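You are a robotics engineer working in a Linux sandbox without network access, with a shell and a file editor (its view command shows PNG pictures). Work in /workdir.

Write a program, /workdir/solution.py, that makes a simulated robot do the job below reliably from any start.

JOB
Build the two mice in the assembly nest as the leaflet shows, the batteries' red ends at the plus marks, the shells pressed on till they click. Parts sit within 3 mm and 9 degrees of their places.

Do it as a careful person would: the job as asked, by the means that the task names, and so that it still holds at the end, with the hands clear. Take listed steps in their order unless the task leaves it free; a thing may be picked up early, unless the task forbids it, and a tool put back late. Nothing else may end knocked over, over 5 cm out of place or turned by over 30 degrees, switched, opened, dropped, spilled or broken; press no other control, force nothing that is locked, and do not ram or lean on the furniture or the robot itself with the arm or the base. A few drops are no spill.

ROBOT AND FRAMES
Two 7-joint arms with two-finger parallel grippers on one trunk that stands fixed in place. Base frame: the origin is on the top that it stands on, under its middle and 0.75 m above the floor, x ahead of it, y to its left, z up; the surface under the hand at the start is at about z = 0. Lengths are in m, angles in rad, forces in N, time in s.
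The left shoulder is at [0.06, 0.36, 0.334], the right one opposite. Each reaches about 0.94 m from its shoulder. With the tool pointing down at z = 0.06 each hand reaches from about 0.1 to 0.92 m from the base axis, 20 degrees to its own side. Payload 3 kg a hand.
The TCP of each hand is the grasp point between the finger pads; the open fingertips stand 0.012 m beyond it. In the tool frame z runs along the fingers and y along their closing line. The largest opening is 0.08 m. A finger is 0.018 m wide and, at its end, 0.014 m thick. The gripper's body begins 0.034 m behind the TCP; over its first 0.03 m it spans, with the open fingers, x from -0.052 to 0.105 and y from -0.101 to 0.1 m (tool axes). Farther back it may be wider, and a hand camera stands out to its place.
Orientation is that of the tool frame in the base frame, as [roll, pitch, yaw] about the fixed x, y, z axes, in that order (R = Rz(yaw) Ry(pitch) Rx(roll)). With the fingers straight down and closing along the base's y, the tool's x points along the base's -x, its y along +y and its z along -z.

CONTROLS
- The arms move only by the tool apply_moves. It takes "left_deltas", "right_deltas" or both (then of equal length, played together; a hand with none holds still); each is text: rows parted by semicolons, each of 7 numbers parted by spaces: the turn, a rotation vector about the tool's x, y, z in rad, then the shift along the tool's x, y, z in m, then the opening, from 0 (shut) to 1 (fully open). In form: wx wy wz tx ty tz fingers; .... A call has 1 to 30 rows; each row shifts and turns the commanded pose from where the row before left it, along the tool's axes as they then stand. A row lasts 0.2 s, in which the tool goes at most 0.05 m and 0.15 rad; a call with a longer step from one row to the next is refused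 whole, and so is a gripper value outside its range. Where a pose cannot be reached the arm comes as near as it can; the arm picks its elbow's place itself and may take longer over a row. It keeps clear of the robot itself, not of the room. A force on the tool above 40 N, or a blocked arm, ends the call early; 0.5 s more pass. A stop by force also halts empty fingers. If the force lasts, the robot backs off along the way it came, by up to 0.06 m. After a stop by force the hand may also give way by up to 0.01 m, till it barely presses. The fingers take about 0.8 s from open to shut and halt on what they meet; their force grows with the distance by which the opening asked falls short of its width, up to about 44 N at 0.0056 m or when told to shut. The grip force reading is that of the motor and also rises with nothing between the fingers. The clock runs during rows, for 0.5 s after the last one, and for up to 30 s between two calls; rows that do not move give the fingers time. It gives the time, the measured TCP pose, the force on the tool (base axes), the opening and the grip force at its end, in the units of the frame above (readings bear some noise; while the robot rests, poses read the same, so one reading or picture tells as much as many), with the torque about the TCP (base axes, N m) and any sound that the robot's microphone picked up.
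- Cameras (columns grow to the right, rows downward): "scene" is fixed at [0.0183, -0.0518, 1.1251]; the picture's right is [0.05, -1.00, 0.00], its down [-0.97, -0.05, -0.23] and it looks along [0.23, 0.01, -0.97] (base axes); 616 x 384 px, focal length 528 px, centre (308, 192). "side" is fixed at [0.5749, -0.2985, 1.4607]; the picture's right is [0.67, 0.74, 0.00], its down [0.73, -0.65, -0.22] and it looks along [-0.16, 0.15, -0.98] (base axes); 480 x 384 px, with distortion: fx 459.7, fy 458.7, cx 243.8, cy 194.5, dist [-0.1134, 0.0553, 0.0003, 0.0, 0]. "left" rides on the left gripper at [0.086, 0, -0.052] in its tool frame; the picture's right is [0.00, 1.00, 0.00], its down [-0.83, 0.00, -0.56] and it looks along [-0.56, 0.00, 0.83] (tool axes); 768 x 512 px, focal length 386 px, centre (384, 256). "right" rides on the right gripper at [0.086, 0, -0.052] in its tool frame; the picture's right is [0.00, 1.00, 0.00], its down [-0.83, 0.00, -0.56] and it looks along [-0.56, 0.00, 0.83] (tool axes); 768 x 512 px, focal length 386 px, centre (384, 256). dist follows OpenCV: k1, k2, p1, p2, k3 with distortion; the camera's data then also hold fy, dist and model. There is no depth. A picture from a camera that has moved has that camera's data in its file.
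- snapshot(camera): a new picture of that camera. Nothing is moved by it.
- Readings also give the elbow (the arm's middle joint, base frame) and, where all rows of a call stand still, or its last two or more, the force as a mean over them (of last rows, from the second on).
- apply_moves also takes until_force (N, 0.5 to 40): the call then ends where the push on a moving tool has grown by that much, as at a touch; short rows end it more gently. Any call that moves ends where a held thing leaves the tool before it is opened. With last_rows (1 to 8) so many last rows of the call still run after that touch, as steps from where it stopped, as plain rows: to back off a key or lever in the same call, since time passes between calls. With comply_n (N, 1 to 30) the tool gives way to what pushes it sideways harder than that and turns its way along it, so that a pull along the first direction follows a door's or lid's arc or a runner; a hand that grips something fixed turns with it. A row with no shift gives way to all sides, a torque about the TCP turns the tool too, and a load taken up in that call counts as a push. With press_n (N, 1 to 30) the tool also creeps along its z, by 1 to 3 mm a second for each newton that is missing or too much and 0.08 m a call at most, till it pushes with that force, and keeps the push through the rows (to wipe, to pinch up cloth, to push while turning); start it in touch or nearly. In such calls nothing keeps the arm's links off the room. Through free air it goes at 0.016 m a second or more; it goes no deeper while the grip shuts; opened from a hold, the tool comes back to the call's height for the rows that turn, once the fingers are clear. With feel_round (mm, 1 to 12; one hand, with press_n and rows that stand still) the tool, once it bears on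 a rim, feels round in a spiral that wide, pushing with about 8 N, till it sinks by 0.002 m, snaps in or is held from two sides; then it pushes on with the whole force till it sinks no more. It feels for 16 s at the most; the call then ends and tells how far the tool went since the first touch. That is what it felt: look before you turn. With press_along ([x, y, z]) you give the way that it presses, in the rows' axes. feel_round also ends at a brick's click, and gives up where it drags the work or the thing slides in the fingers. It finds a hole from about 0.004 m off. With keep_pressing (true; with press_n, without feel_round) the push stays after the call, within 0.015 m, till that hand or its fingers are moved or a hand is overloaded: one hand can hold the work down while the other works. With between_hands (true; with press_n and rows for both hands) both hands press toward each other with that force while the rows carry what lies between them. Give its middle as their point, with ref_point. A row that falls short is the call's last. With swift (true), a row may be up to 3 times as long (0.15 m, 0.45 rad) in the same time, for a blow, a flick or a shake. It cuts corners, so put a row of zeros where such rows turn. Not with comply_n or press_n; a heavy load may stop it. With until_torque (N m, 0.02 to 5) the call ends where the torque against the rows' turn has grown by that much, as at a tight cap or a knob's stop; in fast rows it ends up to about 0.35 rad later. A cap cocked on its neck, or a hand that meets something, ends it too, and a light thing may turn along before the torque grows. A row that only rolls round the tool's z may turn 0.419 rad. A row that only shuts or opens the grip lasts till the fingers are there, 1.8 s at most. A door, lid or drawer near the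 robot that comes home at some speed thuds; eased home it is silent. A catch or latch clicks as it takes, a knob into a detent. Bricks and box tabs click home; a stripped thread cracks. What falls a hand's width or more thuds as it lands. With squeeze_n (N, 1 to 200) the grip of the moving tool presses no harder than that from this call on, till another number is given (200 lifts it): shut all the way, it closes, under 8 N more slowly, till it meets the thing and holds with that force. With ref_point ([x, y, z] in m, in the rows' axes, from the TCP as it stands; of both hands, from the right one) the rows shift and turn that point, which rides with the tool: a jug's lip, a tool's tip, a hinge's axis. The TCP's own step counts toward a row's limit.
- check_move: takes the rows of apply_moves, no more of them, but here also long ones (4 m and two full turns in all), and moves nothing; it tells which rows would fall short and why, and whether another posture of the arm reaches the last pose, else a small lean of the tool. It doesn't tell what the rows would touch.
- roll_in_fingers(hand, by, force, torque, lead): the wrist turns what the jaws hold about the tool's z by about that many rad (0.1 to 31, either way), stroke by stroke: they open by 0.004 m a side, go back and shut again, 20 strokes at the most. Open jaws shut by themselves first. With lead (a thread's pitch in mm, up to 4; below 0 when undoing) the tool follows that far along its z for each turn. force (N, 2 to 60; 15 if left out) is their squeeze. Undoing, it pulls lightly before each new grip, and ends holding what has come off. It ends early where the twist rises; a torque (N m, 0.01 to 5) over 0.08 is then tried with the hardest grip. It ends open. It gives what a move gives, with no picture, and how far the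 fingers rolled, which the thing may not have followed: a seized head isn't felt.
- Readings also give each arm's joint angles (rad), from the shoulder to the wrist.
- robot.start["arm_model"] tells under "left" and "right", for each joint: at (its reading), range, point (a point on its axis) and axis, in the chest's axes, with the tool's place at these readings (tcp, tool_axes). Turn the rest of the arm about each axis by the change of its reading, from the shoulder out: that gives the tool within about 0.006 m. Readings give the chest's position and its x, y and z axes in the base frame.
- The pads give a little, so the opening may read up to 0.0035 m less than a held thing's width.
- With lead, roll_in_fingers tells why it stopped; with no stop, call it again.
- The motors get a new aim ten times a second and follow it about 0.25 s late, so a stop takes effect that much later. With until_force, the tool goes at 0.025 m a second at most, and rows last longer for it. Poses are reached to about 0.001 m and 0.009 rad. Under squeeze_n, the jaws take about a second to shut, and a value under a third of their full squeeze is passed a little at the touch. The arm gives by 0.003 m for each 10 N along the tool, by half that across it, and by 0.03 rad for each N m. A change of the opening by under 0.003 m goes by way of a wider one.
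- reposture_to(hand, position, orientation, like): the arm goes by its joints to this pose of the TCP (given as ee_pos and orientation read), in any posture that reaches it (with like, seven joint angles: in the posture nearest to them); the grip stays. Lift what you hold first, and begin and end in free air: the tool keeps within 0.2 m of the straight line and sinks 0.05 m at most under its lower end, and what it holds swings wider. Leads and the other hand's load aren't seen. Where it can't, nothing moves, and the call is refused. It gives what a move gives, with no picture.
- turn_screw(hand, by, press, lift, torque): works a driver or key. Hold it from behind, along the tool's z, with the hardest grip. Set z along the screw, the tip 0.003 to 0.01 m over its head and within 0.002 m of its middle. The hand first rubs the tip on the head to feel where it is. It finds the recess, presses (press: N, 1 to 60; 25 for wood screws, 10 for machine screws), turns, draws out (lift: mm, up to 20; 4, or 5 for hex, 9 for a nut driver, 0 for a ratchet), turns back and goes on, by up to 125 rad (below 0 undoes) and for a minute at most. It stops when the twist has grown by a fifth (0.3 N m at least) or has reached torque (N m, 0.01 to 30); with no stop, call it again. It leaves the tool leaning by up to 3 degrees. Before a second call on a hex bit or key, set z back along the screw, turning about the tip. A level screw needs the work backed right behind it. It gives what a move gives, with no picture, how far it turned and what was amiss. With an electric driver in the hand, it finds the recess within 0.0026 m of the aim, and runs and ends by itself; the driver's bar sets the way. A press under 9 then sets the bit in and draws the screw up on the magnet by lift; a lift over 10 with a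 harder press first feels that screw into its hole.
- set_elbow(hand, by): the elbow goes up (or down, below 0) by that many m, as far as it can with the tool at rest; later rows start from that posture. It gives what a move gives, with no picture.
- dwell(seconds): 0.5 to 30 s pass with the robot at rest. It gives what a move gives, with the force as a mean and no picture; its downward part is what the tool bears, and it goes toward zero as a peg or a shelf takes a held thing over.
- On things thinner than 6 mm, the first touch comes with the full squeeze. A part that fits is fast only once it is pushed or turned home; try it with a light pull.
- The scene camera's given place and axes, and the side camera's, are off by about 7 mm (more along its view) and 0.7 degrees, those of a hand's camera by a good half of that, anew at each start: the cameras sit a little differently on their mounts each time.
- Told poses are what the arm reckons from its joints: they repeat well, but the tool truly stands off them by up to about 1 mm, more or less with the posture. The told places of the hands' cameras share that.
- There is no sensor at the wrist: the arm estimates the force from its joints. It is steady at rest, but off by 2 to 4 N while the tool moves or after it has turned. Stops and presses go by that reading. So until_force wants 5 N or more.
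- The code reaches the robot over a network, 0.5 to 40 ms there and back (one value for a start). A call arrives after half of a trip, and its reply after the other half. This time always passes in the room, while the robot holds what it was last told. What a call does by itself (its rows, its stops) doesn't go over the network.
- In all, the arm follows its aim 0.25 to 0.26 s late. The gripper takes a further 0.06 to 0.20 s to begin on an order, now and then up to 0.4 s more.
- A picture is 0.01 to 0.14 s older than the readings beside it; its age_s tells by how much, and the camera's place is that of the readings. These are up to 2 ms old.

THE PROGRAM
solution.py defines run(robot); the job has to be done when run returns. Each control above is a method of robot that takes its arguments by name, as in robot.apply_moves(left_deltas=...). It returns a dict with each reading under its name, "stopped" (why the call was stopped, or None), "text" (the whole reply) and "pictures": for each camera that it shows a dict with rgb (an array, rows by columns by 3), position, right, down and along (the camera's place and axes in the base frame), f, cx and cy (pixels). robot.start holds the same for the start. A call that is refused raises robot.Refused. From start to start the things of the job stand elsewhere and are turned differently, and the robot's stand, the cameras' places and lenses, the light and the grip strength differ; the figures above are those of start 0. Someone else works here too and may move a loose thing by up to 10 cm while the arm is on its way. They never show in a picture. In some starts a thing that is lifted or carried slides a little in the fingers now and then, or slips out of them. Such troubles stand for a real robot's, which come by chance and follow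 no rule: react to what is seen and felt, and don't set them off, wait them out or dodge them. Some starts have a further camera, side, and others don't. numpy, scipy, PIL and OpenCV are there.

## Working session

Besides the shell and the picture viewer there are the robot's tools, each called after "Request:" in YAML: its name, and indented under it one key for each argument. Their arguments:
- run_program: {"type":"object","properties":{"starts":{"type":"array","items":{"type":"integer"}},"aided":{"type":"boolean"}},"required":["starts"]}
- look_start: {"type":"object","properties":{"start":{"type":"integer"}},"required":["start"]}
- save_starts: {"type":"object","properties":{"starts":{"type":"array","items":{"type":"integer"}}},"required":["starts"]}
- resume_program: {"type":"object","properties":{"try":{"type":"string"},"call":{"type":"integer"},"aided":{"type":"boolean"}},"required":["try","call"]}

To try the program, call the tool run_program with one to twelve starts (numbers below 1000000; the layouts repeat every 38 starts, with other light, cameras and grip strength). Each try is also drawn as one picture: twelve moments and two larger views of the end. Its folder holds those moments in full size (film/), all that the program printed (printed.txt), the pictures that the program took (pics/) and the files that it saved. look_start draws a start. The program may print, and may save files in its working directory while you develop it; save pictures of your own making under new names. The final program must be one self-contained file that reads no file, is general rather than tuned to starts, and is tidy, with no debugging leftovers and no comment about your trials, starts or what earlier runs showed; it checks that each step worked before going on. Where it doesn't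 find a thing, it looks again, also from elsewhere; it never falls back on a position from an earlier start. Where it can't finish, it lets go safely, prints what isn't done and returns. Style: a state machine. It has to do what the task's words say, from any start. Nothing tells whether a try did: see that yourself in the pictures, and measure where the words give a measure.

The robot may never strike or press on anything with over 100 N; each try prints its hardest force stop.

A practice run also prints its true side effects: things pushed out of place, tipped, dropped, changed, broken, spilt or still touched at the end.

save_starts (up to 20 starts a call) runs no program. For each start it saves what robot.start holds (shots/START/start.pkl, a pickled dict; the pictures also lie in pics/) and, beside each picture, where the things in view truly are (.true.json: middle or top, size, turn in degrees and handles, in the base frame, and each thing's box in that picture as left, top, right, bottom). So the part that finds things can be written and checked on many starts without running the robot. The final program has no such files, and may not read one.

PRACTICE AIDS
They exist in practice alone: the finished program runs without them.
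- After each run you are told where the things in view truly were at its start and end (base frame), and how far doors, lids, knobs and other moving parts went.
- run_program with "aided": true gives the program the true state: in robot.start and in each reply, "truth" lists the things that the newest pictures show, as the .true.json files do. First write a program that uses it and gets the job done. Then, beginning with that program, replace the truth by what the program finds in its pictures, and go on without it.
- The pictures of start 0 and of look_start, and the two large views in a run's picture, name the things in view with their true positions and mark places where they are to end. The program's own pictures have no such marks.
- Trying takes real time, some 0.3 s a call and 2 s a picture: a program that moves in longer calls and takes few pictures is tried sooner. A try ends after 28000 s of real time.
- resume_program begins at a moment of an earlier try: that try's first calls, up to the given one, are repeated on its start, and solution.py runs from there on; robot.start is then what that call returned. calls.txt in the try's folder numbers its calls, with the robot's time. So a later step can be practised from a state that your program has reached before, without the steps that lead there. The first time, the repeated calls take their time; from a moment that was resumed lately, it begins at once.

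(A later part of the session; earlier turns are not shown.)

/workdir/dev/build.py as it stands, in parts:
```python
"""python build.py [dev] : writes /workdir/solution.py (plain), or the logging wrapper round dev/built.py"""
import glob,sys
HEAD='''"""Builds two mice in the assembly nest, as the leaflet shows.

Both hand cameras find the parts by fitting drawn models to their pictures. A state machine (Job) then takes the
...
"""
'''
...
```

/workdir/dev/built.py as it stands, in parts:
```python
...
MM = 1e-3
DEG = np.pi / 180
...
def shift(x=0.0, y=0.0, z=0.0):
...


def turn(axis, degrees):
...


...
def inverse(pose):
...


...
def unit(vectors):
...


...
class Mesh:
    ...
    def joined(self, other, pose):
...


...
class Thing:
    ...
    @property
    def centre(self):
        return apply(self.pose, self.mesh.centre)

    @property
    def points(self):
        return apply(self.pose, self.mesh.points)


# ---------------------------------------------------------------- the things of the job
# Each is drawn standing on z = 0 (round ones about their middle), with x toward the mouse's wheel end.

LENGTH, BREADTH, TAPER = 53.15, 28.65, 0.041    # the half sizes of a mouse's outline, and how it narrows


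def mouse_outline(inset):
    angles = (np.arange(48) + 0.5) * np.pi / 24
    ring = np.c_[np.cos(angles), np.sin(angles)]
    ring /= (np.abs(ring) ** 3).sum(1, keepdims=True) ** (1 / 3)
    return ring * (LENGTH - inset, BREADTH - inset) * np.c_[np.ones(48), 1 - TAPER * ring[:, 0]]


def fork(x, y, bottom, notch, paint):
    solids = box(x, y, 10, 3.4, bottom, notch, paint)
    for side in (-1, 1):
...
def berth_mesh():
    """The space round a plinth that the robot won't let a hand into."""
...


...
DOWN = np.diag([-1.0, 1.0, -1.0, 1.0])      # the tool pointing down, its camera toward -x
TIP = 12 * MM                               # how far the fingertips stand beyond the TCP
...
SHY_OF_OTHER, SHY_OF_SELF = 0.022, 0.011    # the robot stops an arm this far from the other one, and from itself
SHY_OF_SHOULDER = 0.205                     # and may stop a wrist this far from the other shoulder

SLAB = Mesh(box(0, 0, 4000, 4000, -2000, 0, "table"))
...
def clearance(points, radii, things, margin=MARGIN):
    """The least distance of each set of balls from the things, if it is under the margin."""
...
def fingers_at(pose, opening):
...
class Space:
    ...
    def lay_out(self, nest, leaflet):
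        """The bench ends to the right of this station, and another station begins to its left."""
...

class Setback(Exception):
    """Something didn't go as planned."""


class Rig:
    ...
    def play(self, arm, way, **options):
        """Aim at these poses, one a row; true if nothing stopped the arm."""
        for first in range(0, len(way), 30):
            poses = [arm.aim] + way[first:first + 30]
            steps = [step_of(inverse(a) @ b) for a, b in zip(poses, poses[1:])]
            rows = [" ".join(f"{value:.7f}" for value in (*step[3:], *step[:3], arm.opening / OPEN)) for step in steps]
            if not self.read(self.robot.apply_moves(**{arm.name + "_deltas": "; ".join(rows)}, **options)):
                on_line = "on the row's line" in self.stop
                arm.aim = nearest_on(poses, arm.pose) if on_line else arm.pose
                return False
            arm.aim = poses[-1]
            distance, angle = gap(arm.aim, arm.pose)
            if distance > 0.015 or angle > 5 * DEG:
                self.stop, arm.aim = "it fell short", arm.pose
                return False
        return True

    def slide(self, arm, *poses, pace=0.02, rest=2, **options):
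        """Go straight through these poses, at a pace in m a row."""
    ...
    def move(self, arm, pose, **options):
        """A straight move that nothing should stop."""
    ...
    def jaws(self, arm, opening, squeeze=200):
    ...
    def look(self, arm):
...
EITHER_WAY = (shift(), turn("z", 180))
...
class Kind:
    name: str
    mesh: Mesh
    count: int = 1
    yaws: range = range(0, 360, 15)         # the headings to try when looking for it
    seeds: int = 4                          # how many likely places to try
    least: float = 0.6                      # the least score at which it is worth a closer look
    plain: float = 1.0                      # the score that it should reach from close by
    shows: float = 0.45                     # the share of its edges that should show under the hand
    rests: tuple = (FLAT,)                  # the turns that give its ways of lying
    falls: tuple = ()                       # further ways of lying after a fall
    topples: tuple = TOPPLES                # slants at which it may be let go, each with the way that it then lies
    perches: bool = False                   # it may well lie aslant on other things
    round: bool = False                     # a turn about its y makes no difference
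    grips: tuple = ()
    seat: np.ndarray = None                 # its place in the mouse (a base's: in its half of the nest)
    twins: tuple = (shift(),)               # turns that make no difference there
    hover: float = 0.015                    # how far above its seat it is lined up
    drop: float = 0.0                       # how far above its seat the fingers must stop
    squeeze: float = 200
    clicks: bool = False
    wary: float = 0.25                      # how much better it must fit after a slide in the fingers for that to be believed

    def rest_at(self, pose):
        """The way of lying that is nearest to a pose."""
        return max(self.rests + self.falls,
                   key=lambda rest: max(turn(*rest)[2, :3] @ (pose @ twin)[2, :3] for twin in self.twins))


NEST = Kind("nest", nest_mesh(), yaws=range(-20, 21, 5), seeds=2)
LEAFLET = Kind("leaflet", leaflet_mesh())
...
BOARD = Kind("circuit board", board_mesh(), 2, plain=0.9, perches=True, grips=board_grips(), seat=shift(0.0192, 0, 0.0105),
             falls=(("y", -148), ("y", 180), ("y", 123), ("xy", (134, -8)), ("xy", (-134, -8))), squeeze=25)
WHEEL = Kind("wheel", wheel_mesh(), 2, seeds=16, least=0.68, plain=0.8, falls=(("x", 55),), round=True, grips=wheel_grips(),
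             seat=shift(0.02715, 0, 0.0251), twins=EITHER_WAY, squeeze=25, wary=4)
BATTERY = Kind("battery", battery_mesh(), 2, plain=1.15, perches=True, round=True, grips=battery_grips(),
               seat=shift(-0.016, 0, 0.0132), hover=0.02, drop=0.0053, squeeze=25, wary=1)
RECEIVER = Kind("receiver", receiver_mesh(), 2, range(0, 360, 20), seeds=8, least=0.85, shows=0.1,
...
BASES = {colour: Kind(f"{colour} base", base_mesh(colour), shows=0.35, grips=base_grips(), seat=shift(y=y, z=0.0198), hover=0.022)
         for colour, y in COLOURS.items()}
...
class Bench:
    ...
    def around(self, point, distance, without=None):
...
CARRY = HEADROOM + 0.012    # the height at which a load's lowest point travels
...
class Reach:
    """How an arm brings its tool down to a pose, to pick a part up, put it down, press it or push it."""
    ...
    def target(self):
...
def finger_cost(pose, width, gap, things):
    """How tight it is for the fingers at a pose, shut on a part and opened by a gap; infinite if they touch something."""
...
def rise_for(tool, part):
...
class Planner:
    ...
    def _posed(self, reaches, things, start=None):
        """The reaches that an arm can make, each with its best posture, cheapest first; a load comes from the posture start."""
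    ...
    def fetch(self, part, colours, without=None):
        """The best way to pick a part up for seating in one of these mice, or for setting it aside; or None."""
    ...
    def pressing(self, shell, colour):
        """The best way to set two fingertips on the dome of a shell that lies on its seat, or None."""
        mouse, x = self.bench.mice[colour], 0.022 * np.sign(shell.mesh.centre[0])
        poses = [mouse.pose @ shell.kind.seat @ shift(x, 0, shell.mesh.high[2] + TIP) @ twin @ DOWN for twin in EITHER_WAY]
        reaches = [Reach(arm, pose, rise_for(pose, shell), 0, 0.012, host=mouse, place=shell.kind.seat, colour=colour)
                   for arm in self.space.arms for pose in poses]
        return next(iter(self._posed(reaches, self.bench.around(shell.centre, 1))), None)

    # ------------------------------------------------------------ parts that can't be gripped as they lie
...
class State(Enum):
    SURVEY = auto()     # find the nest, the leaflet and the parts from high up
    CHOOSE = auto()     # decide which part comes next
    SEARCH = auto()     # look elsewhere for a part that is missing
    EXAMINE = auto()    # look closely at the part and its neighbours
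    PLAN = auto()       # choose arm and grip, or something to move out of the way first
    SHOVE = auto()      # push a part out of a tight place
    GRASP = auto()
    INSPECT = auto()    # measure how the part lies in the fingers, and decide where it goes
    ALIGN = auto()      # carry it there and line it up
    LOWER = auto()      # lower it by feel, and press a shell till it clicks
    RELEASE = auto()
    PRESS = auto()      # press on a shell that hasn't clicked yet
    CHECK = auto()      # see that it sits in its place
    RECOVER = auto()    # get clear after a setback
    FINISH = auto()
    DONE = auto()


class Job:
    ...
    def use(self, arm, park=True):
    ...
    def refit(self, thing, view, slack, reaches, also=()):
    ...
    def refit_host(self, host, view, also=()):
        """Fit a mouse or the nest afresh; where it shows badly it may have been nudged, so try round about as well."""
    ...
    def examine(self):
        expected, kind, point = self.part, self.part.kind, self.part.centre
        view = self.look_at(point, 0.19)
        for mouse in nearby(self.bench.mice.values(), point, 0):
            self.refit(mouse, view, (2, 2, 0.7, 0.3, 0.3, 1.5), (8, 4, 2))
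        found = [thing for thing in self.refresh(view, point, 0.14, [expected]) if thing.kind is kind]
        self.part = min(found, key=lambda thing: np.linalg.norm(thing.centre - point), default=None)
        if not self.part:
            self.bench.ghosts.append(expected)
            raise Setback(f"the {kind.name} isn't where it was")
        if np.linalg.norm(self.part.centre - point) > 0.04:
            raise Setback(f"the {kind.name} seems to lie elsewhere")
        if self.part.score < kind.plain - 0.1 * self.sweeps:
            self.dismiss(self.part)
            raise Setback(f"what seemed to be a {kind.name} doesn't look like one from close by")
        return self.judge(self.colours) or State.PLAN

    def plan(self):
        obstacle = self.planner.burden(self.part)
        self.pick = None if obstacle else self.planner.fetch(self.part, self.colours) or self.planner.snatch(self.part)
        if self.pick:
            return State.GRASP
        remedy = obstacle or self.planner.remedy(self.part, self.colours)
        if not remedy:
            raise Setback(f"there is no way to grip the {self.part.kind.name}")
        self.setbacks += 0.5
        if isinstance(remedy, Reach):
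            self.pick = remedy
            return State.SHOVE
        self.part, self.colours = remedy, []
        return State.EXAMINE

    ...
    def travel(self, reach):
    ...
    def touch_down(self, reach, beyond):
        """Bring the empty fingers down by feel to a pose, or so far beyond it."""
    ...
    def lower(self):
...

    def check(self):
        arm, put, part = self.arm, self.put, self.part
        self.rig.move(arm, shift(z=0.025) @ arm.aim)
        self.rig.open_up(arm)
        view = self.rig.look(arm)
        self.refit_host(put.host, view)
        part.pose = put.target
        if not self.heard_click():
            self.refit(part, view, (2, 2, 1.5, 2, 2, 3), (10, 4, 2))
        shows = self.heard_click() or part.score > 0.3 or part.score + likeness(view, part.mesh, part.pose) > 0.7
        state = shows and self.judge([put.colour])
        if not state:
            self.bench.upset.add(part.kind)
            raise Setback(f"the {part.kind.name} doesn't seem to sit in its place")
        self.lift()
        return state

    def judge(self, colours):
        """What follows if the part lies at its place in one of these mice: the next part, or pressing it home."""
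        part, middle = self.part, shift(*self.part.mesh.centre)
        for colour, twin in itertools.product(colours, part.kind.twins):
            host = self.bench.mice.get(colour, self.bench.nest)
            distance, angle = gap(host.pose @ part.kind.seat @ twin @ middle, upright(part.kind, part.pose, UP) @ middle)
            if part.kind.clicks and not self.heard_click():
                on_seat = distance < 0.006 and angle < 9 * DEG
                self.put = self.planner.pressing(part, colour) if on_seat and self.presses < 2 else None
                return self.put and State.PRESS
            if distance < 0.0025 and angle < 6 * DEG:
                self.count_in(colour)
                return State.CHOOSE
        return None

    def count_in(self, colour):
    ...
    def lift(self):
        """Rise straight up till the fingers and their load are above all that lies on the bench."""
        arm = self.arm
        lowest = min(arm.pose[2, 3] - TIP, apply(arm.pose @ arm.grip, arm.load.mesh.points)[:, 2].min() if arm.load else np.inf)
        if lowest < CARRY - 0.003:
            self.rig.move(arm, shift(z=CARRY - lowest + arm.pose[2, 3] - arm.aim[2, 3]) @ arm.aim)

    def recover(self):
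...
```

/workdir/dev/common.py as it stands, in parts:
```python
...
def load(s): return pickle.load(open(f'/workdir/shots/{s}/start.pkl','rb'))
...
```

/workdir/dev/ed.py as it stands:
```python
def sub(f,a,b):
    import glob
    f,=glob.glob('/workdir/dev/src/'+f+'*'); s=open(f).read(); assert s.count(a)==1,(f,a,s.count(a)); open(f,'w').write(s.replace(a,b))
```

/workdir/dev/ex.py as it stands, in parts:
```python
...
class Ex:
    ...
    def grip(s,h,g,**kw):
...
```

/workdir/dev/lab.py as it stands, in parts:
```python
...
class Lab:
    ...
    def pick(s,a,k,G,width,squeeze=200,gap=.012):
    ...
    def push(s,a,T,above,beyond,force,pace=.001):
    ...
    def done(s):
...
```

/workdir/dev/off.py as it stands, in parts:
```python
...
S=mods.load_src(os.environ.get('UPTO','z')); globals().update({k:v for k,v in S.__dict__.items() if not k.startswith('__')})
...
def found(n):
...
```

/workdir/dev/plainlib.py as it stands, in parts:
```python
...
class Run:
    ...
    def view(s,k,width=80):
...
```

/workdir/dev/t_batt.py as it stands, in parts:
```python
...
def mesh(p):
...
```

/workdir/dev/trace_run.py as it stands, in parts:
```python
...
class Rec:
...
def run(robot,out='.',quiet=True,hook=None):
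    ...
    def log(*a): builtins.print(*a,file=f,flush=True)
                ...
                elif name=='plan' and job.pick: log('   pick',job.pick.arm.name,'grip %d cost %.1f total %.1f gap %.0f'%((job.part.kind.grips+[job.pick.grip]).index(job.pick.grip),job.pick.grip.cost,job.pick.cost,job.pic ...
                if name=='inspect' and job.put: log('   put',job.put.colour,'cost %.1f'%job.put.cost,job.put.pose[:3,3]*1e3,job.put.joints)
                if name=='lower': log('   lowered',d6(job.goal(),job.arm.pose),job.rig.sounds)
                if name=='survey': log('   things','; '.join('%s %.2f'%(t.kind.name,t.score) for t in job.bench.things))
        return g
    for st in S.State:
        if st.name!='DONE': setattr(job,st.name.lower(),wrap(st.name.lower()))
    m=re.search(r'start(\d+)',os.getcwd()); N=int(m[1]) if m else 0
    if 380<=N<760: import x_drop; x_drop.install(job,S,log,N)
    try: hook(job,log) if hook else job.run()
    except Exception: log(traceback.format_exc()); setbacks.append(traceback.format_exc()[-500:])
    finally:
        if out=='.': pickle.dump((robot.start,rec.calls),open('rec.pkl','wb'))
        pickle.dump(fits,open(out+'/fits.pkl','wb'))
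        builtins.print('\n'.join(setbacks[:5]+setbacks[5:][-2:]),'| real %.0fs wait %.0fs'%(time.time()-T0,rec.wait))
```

```bash
cd /workdir/dev; cp -r src src_bak11; cat > q9.py <<'E'
import pickle,glob,numpy as np,built as S
from scipy.spatial.transform import Rotation
np.set_printoptions(suppress=True,linewidth=200,precision=2)
class Rb: pass
rows=[]
for d in sorted(glob.glob('../runs/0[23]*/rec.pkl')):
    try: start,calls=pickle.load(open(d,'rb'))
    except Exception: continue
    if 'arm_model' not in start: continue
    B=[S.Thing(S.berth_mesh(),S.shift(*(np.array(start['arm_model'][n]['point'][0])+start['chest position'])[:2])) for n in('left','right')]
    for i,(k,kw,q) in enumerate(calls):
        if k=='snapshot' or isinstance(q,str): continue
        n='left' if kw.get('hand')=='left' or 'left_deltas' in kw else 'right'
        p=np.array(q[n+'_ee_pos'])
        if min(np.linalg.norm((p-b.pose[:3,3])[:2]) for b in B)>.2: continue
        P=S.shift(*p); P[:3,:3]=Rotation.from_euler('xyz',q[n+'_orientation']).as_matrix()
        c=S.clearance(S.fingers_at(P,q[n+'_width']),0,B,.1)
        met="meet the robot" in q['text']
        if c<.013 or met: rows.append((d[8:-8],i+1,n,round(c*1e3,1),(p*1e3).round(),round(q[n+'_width']*1e3),'MET' if met else ''))
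for r in rows: print(*r)
E
timeout 100 python q9.py | cut -c1-100 | head -70
cat > e1.py <<'E'
from ed import sub
sub('e_',"SHY_OF_SHOULDER = 0.205                     # and may stop a wrist this far from the other shoulder",
"SHY_OF_SHOULDER = 0.205                     # and may stop a wrist this far from the other shoulder\nSHY_OF_BERTH = 0.007                        # and the fingers this far from a plinth's berth")
sub('g_',"""    hover: float = 0.015 ""","""    snags: tuple = ()                       # ways in which it may catch there, relative to its seat
    hover: float = 0.015 """)
sub('g_',"""seat=shift(-0.016, 0, 0.0132), hover=0.02, drop=0.0053, squeeze=25, wary=1)""",
"""seat=shift(-0.016, 0, 0.0132), hover=0.02, drop=0.0053, squeeze=25, wary=1,
               snags=tuple(shift(0, 2 * end * MM, 4 * MM) @ turn("x", 11 * end) for end in (-1, 1)))    # one end on a contact""")
sub('i_',"""        mouse, x = self.bench.mice[colour], 0.022 * np.sign(shell.mesh.centre[0])
        poses = [mouse.pose @ shell.kind.seat @ shift(x, 0, shell.mesh.high[2] + TIP) @ twin @ DOWN for twin in EITHER_WAY]
        reaches = [Reach(arm, pose, rise_for(pose, shell), 0, 0.012, host=mouse, place=shell.kind.seat, colour=colour)
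                   for arm in self.space.arms for pose in poses]
        return next(iter(self._posed(reaches, self.bench.around(shell.centre, 1))), None)
""","""        return self._over_seat(shell, colour, shift(0.022 * np.sign(shell.mesh.centre[0]), 0, shell.mesh.high[2]), 0.012)

    def centring(self, battery, colour):
        \"\"\"The best way to stand the fingertips beyond both ends of a battery, just above its contacts, or None.\"\"\"
        return self._over_seat(battery, colour, shift(z=0.0046), 0.064)

    def _over_seat(self, part, colour, tips, opening):
        mouse = self.bench.mice[colour]
        poses = [mouse.pose @ part.kind.seat @ tips @ shift(z=TIP) @ twin @ DOWN for twin in EITHER_WAY]
        reaches = [Reach(arm, pose, rise_for(pose, part), 0, opening, host=mouse, place=part.kind.seat, colour=colour)
                   for arm in self.space.arms for pose in poses]
        return next(iter(self._posed(reaches, self.bench.around(part.centre, 1))), None)
""")
sub('j_',"""    CHECK = auto() ""","""    CENTRE = auto()     # nudge a battery that has caught on a contact, so that it drops in
    CHECK = auto() """)
sub('j_',"return self.judge(self.colours) or State.PLAN","return self.judge(self.colours, from_afar=True) or State.PLAN")
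sub('j_',"""    def check(self):
""","""    def centre(self):
        put, arm, rig = self.put, self.put.arm, self.rig
        self.presses += 1
        self.touch_down(put, 0)
        if arm.pose[2, 3] > put.pose[2, 3] + 0.002:
            raise Setback(f"the fingers met something beside the {self.part.kind.name}")
        rig.move(arm, shift(*0.7 * (arm.aim - arm.pose)[:2, 3]) @ arm.aim, until_force=7)
        rig.jaws(arm, self.part.mesh.high[1] - self.part.mesh.low[1] + MM, 6)
        rig.jaws(arm, put.gap)
        rig.move(arm, shift(z=0.01) @ arm.aim, pace=0.004, rest=0)
        return State.CHECK

    def refit_seated(self, part, view):
        \"\"\"Fit a part at its seat, and in the ways that it may have caught there; these have the benefit of the doubt.\"\"\"
        seat, fits = part.pose, []
        for snag in (shift(), *part.kind.snags):
            part.pose = seat @ snag
            self.refit(part, view, (2, 2, 1.5, 2, 2, 3), (10, 4, 2))
            fits.append((part.score + 0.06 * bool(fits), part.pose))
        part.score, part.pose = max(fits, key=lambda found: found[0])

    def check(self):
""")
sub('j_',"""            self.refit(part, view, (2, 2, 1.5, 2, 2, 3), (10, 4, 2))
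        shows""","""            self.refit_seated(part, view)
        shows""")
sub('j_','''    def judge(self, colours):
        """What follows if the part lies at its place in one of these mice: the next part, or pressing it home."""''',
'''    def judge(self, colours, from_afar=False):
        """What follows if the part lies at its place in one of these mice: the next part, or helping it home."""''')
sub('j_',"""            if distance < 0.0025 and angle < 6 * DEG:
                self.count_in(colour)""","""            seated = distance < 0.0025 and angle < 6 * DEG
            if part.kind.snags and (from_afar or not seated) and distance < 0.009 and angle < 16 * DEG and self.presses < 2:
                self.put = self.planner.centring(part, colour)
                if self.put:
                    return State.CENTRE
            if seated:
                self.count_in(colour)""")
sub('j_',"""        if self.pick:
            return State.GRASP
        remedy = obstacle or self.planner.remedy(self.part, self.colours)
""","""        remedy = obstacle
        if not (obstacle or self.pick):
            remedy = self.planner.remedy(self.part, self.colours)
        elif self.pick and self.planner.spoilt[self.pick.arm, self.pick.grip] >= 4:     # that grip has failed twice
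            shove, promising = self.planner.shove(self.part, self.colours)
            remedy = shove if promising else None
        if self.pick and not remedy:
            return State.GRASP
""")
sub('j_',"""        if lowest < CARRY - 0.003:
            self.rig.move(arm, shift(z=CARRY - lowest + arm.pose[2, 3] - arm.aim[2, 3]) @ arm.aim)
""","""        if lowest > CARRY - 0.003:
            return
        raised = shift(z=CARRY - lowest + arm.pose[2, 3] - arm.aim[2, 3]) @ arm.aim
        if self.rig.stop == FELL_SHORT:     # the robot may be keeping the hand off a plinth
            away = min(((arm.pose[:3, 3] - either.shoulder)[:2] for either in self.rig.arms), key=np.linalg.norm)
            if np.linalg.norm(away) < 0.2:
                self.rig.move(arm, shift(*0.02 * unit(away), 0.005) @ arm.aim, until_force=10)
                raised = shift(*0.02 * unit(away)) @ raised
        self.rig.move(arm, raised)
""")
sub('f_','''class Setback(Exception):''','''FELL_SHORT = "it fell short"


class Setback(Exception):''')
sub('f_','''self.stop, arm.aim = "it fell short", arm.pose''','''self.stop, arm.aim = FELL_SHORT, arm.pose''')
E
python e1.py
```

```text
021_start1 179 right 29.6 [251. 340. 105.] 80 MET
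021_start1 180 right 29.8 [252. 340. 105.] 80 MET
021_start1 192 right 29.8 [251. 339. 104.] 80 MET
021_start1 193 right 30.2 [252. 339. 105.] 80 MET
021_start1 204 left 35.5 [258. 340. 101.] 80 MET
021_start1 205 left 35.6 [258. 340.  98.] 80 MET
021_start1 229 right 29.6 [251. 340. 105.] 80 MET
021_start1 230 right 29.8 [251. 340. 104.] 80 MET
021_start1 242 right 30.2 [252. 340. 105.] 80 MET
021_start1 243 right 29.7 [251. 341. 105.] 80 MET
021_start1 254 left 35.5 [257. 336. 102.] 80 MET
021_start1 255 left 35.0 [257. 336. 102.] 80 MET
021_start1 264 left 33.2 [255. 341. 103.] 80 MET
021_start1 265 left 34.2 [256. 340. 103.] 80 MET
021_start1 275 right 30.5 [252. 340. 105.] 80 MET
021_start1 276 right 29.7 [251. 340. 105.] 80 MET
021_start1 288 right 29.9 [252. 340. 105.] 80 MET
021_start1 289 right 30.0 [252. 340. 105.] 80 MET
021_start1 299 left 35.2 [258. 342. 101.] 80 MET
021_start1 317 right 31.2 [254. 339. 106.] 80 MET
021_start1 318 right 31.4 [254. 338. 106.] 80 MET
021_start1 328 left 34.1 [257. 343. 102.] 80 MET
021_start1 344 right 31.4 [254. 340. 107.] 80 MET
021_start1 345 right 31.5 [254. 340. 106.] 80 MET
021_start2 145 left 47.3 [ 183. -230.   56.] 19 MET
021_start2 160 left 46.9 [ 183. -231.   55.] 19 MET
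026_start20 314 right 7.1 [  53. -494.   86.] 80 
026_start20 315 right 6.9 [  53. -493.   59.] 80 
026_start20 317 right 12.3 [  54. -493.   42.] 36 
026_start20 321 right 11.9 [  54. -493.   84.] 36 
026_start20 322 right 6.1 [  54. -493.   84.] 80 
026_start21 257 left 7.0 [ 185. -289.   99.] 80 MET
026_start21 269 left 6.7 [ 198. -288.  111.] 80 MET
026_start21 279 right 7.9 [ 196. -307.  101.] 80 MET
026_start21 288 left 5.9 [ 175. -281.   87.] 80 
026_start21 289 left 6.6 [ 176. -281.   60.] 80 
026_start21 291 left 15.1 [ 176. -281.   60.] 28 MET
026_start21 293 left 6.2 [ 175. -281.   84.] 80 
026_start21 302 right 7.1 [ 173. -294.   95.] 80 MET
026_start21 312 left 6.6 [ 175. -280.   87.] 80 
026_start21 313 left 6.6 [ 175. -280.   60.] 80 
026_start21 318 left 6.3 [ 176. -281.   85.] 80 
026_start21 326 left 6.4 [ 190. -279.  101.] 80 MET
026_start21 334 right 7.1 [ 173. -293.   96.] 80 MET
026_start21 343 left 6.5 [ 174. -280.   87.] 80 
026_start21 344 left 7.1 [ 175. -280.   59.] 80 
026_start32 629 left 7.6 [ 128. -223.   89.] 80 MET
026_start32 633 left 7.9 [ 128. -223.   89.] 80 MET
026_start32 637 left 6.6 [ 126. -224.   90.] 80 MET
026_start32 641 left 7.3 [ 127. -224.   90.] 80 MET
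026_start32 655 left 7.4 [ 140. -230.   95.] 80 MET
026_start32 668 left 6.6 [ 138. -229.   90.] 80 MET
026_start32 669 left 7.6 [ 139. -229.   63.] 80 
026_start32 670 left 7.1 [ 139. -230.   84.] 80 
026_start32 684 left 6.7 [ 135. -226.   89.] 80 MET
026_start32 685 left 7.4 [ 136. -226.   63.] 80 
026_start32 687 left 9.5 [ 136. -227.   46.] 73 
026_start32 689 left 9.5 [ 135. -226.   87.] 73 
026_start32 690 left 7.2 [ 135. -226.   87.] 80 
026_start32 703 left 7.5 [ 136. -226.   88.] 80 MET
026_start32 704 left 7.0 [ 136. -227.   61.] 80 
026_start32 706 left 9.4 [ 136. -227.   44.] 73 
027_start20 233 right 5.4 [  55. -491.   86.] 29 
027_start20 234 right 4.8 [  56. -490.   59.] 29 
027_start20 236 right 5.3 [  56. -491.   42.] 29 
027_start20 237 right 10.3 [  57. -490.   15.] 29 
027_start20 240 right 9.6 [  57. -490.   86.] 10 
027_start20 341 left 12.6 [ 108. -217.   96.] 80 
027_start20 342 left 12.7 [ 109. -218.   68.] 80 
027_start21 253 left 10.4 [ 172. -283.   86.] 28 
```

```bash
cd /workdir/dev; cat > e1.py <<'E'
from ed import sub
sub('e_',"SHY_OF_BERTH = 0.007                        # and the fingers this far from a plinth's berth","SHY_OF_BERTH = 0.008                        # and the fingers up to this far from a plinth's berth")
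sub('i_',"""                cost, gap = min((finger_cost(pose, grip.span, gap, close) + extra, gap)
                                for gap, extra in ((0.012, 0), (0.006, 0.6)))""",
"""                cost, gap = min((finger_cost(pose, grip.span, gap, close) + self._berth_cost(pose, grip.span + gap) + extra, gap)
                                for gap, extra in ((0.012, 0), (0.006, 0.6)))""")
sub('i_',"""    def picks(self, part""","""    def _berth_cost(self, pose, opening):
        \"\"\"How likely the robot is to keep the fingers from coming down to a pose beside one of its plinths.\"\"\"
        room = clearance(fingers_at(shift(z=0.04) @ pose, opening), 0, self.space.berths, SHY_OF_BERTH)
        return 500 * (SHY_OF_BERTH - room) if room > SHY_OF_BERTH / 2 else np.inf

    def picks(self, part""")
E
python e1.py; python build.py; grep -n "def found" -A14 common.py rv.py | head -24
cat > t_berth.py <<'E'
from rv import *
import built as S,time,sys
np.set_printoptions(suppress=True,linewidth=200,precision=1)
for n in range(int(sys.argv[1]),38,2):
    rig,b=found(n); P=S.Planner(rig.space,b)
    for t in b.parts:
        if min(np.linalg.norm((t.centre-a.shoulder)[:2]) for a in rig.arms)<.175:
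            r=[]
            for new in (0,1):
                P._berth_cost=(lambda *a:0) if not new else S.Planner._berth_cost.__get__(P)
                p=P.fetch(t,())
                r.append('%s g%d c%.1f room %.1f'%(p.arm.name,t.kind.grips.index(p.grip),p.cost,1e3*S.clearance(S.fingers_at(p.raised,p.grip.span+p.gap),0,rig.space.berths)) if p else 'none')
                if not p and new:
                    m=P.remedy(t,()); r.append('shove %s %s %s'%(m.arm.name,m.push[:2,3]*1e3,m.pose[:3,3]*1e3) if isinstance(m,S.Reach) else m and m.kind.name)
            print(n,t.kind.name,t.centre*1e3,r,flush=True)
E
timeout 170 python t_berth.py 0 > /tmp/a0 2>&1 & timeout 170 python t_berth.py 1 > /tmp/a1 2>&1; wait; cat /tmp/a0 /tmp/a1 | cut -c1-220
```

```text
0 wheel [ 200.2 -275.6   25.7] ['left g5 c6.5 room 25.0', 'left g5 c6.5 room 25.0']
10 circuit board [196.5 295.9   8.5] ['right g136 c8.7 room 25.0', 'right g136 c8.7 room 25.0']
10 battery [ 175.1 -328.8    5.1] ['none', 'none', 'blue battery cover']
16 receiver [197.7 314.2   9.1] ['right g34 c8.5 room 24.1', 'right g34 c8.5 room 24.1']
18 white battery cover [184.2 336.4  15.3] ['right g36 c9.0 room 25.0', 'right g36 c9.0 room 25.0']
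20 wheel [ 199.5 -423.1   25.8] ['right g12 c9.4 room 25.0', 'right g12 c9.4 room 25.0']
20 battery [  67.  -480.3    5.1] ['right g151 c14.4 room 11.1', 'right g151 c14.4 room 11.1']
20 receiver [ 108.9 -218.3    9.1] ['left g23 c8.4 room 25.0', 'left g23 c8.4 room 25.0']
22 blue base [ 227.  -395.5    8.1] ['right g19 c8.9 room 25.0', 'right g19 c8.9 room 25.0']
22 wheel [175.1 300.   25.8] ['right g9 c7.8 room 16.6', 'right g9 c7.8 room 16.6']
24 wheel [227.9 333.2  25.8] ['right g5 c7.3 room 25.0', 'right g5 c7.3 room 25.0']
24 battery [ 11.  197.9   5.1] ['right g233 c12.2 room 25.0', 'right g233 c12.2 room 25.0']
28 white base [ 187.6 -283.2    8.1] ['left g62 c9.1 room 25.0', 'left g62 c9.1 room 25.0']
28 blue battery cover [ 139.7 -480.8   15.3] ['right g27 c8.9 room 25.0', 'right g27 c8.9 room 25.0']
30 receiver [ 44.7 234.2   9.1] ['right g104 c10.9 room 3.1', 'right g104 c13.3 room 4.4']
32 blue battery cover [ 108.3 -228.8   15.3] ['left g119 c11.6 room 0.9', 'none', 'shove left [61.1 22.2] [  63.  -219.5   16.5]']
32 battery [ 213.1 -440.     5.1] ['right g42 c8.7 room 25.0', 'right g42 c8.7 room 25.0']
34 wheel [ 226.5 -323.6   25.8] ['left g5 c6.5 room 25.0', 'left g5 c6.5 room 25.0']
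36 wheel [ 215.2 -301.1   25.8] ['left g5 c6.5 room 25.0', 'left g5 c6.5 room 25.0']
36 battery [ 210.1 -447.7    5.1] ['left g42 c9.4 room 25.0', 'left g42 c9.4 room 25.0']
1 blue battery cover [ 139.9 -206.7   15.3] ['left g3 c7.2 room 25.0', 'left g3 c7.2 room 25.0']
3 circuit board [157.1 235.8   8.5] ['right g27 c6.8 room 25.0', 'right g27 c6.8 room 25.0']
13 circuit board [ 166.2 -263.8    8.5] ['left g97 c8.7 room 25.0', 'left g97 c8.7 room 25.0']
21 battery [ 158.2 -296.8    5.1] ['left g267 c13.7 room 10.6', 'left g267 c13.7 room 10.6']
21 receiver [224.3 391.7   9.1] ['right g17 c7.8 room 25.0', 'right g17 c7.8 room 25.0']
23 circuit board [ 220.9 -338.7    8.5] ['left g21 c6.9 room 25.0', 'left g21 c6.9 room 25.0']
27 blue battery cover [ 190.3 -285.8   15.3] ['left g30 c6.7 room 25.0', 'left g30 c6.7 room 25.0']
29 wheel [ 209.9 -278.2   25.8] ['left g5 c6.5 room 25.0', 'left g5 c6.5 room 25.0']
33 circuit board [175.5 399.1   8.5] ['none', 'none', 'shove left [-32.5  56.3] [207.1 381.   16.5]']
37 white battery cover [222.7 342.8  15.3] ['right g135 c11.5 room 11.9', 'right g135 c11.5 room 11.9']
37 battery [ 194.3 -407.4    5.1] ['right g97 c9.9 room 25.0', 'right g97 c9.9 room 25.0']
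```

```bash
cd /workdir/dev; cat > e1.py <<'E'
from ed import sub
sub('j_','''    def touch_down(self, reach, beyond):
        """Bring the empty fingers down by feel to a pose, or so far beyond it."""
        arm, rig = reach.arm, self.rig
        self.second_views = []
        self.lift()
        self.use(arm)
        rig.jaws(arm, reach.gap)
        self.travel(reach)
        rig.move(arm, shift(z=0.012 if beyond else 0.03) @ reach.pose, until_force=10)
        rig.slide(arm, shift(z=-beyond) @ reach.pose, pace=0.001 if beyond else 0.004, until_force=7)
''','''    def stand_over(self, reach, height):
        """Bring the empty fingers to this height above a pose."""
        self.second_views = []
        self.lift()
        self.use(reach.arm)
        self.rig.jaws(reach.arm, reach.gap)
        self.travel(reach)
        self.rig.move(reach.arm, shift(z=height) @ reach.pose, until_force=10)

    def come_down(self, pose):
        """Lower the empty fingers by feel to a pose beside the part."""
        self.rig.slide(self.arm, pose, pace=0.004, until_force=7)
        if self.arm.pose[2, 3] > pose[2, 3] + 0.002:
            raise Setback(f"the fingers met something beside the {self.part.kind.name}")
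''')
sub('j_','''        self.touch_down(reach, 0)
        if arm.pose[2, 3] > reach.pose[2, 3] + 0.002:
            raise Setback(f"the fingers met something beside the {self.part.kind.name}")
        start''','''        self.stand_over(reach, 0.03)
        self.come_down(reach.pose)
        start''')
sub('j_','''        self.touch_down(self.put, 0.008)
''','''        self.stand_over(self.put, 0.012)
        rig.slide(arm, shift(z=-0.008) @ self.put.pose, pace=0.001, until_force=7)
''')
sub('j_','''        self.touch_down(put, 0)
        if arm.pose[2, 3] > put.pose[2, 3] + 0.002:
            raise Setback(f"the fingers met something beside the {self.part.kind.name}")
        rig.move(arm, shift(*0.7 * (arm.aim - arm.pose)[:2, 3]) @ arm.aim, until_force=7)
        rig.jaws(arm, self.part.mesh.high[1] - self.part.mesh.low[1] + MM, 6)
''','''        self.stand_over(put, 0.025)
        over_mouse = inverse(put.host.pose) @ put.pose
        self.refit_host(put.host, rig.look(arm))
        pose = put.host.pose @ over_mouse
        rig.move(arm, shift(z=0.016) @ pose, until_force=10)
        self.come_down(shift(*0.7 * (arm.aim - arm.pose)[:2, 3]) @ pose)
        rig.jaws(arm, self.part.mesh.high[1] - self.part.mesh.low[1] + MM, 10)
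''')
E
python e1.py; python build.py; cat > t_b2.py <<'E'
from plainlib import *
import pickle
from dataclasses import replace
start,calls=pickle.load(open('../runs/037_start1020/rec.pkl','rb'))
class Rb: Refused=RuntimeError
rb=Rb(); rb.start=start; job=S.Job(rb); b=job.bench
R=Run('/workdir/runs/036_start1011'); v,p=R.view('274_left')
k=S.BASES['white']; mp=S.shift(.3643,.0959,.0203)@S.turn('z',2)
b.things.append(S.Thing(S.NEST.mesh,mp@S.inverse(k.seat),S.NEST))
job.space.lay_out(b.nest,S.Thing(S.LEAFLET.mesh,S.shift(.619,.04),S.LEAFLET))
m=b.mice['white']=S.Thing(k.mesh.joined(S.BOARD.mesh,S.BOARD.seat).joined(S.WHEEL.mesh,S.WHEEL.seat),mp,k)
job.refit_host(m,v); job.part=S.Thing(S.BATTERY.mesh,m.pose@S.BATTERY.seat,S.BATTERY); b.things.append(job.part)
job.refit_seated(job.part,v); print(job.part.score,dbg.d6(m.pose@S.BATTERY.seat,job.part.pose)); print(job.judge(['white']))
put=job.put; print(put.arm.name,put.cost,(S.inverse(m.pose)@put.pose)[:3]*[1,1,1,1e3],put.rise)
L=S.BATTERY.mesh.high[1]-S.BATTERY.mesh.low[1]; print(L)
for w in(.064,L+.001): print(w,[1e3*S.clearance(S.fingers_at(put.pose,w),0,[t]) for t in(m,job.part,b.nest)])
E
python t_b2.py
cat > x_cock.py <<'E'
"""practice (starts 2000..2999): each battery is first let go a few mm off along its axis"""
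import numpy as np
def install(job,S,log,N):
    R=np.random.default_rng(N); lower=job.lower; done=set(); goal=job.goal
    def g():
        c=job.put.colour
        if job.part.kind is S.BATTERY and c and c not in done:
            done.add(c); d=R.choice([-1,1])*R.uniform(2.2,5.5); log('   TEST battery off by %.1f'%d)
            job.goal=lambda: job.put.target@S.shift(y=d/1e3)@S.inverse(job.arm.grip)
        try: return lower()
        finally: job.goal=goal
    job.lower=g
E
sed -i "s/^    if 380<=N<760: import x_drop; x_drop.install(job,S,log,N)/&\n    if 2000<=N<3000: import x_cock; x_cock.install(job,S,log,N)/" trace_run.py; grep -n x_cock trace_run.py; python -m pyflakes built.py 2>/dev/null; awk 'length>130' built.py | wc -l
```

```text
0.7468649216349861 [  0.4  -1.9   3.3 -11.1   0.1  -0.4]
State.CENTRE
right 0.0028688079838987248 [[  1.   -0.    0.  -16. ]
 [ -0.   -1.    0.    0. ]
 [  0.    0.   -1.   29.8]] 0.04432154533827995
0.04425
0.064 [np.float64(7.749999999999969), np.float64(7.846970362659119), np.float64(17.916102881760118)]
0.04525 [np.float64(1.5999999999999903), np.float64(-1.5605054810140448), np.float64(17.915766839912827)]
57:    if 2000<=N<3000: import x_cock; x_cock.install(job,S,log,N)
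0
```

```bash
cd /workdir/dev; python build.py dev; cp built.py plain_038.py
```

```text
(no output)
```

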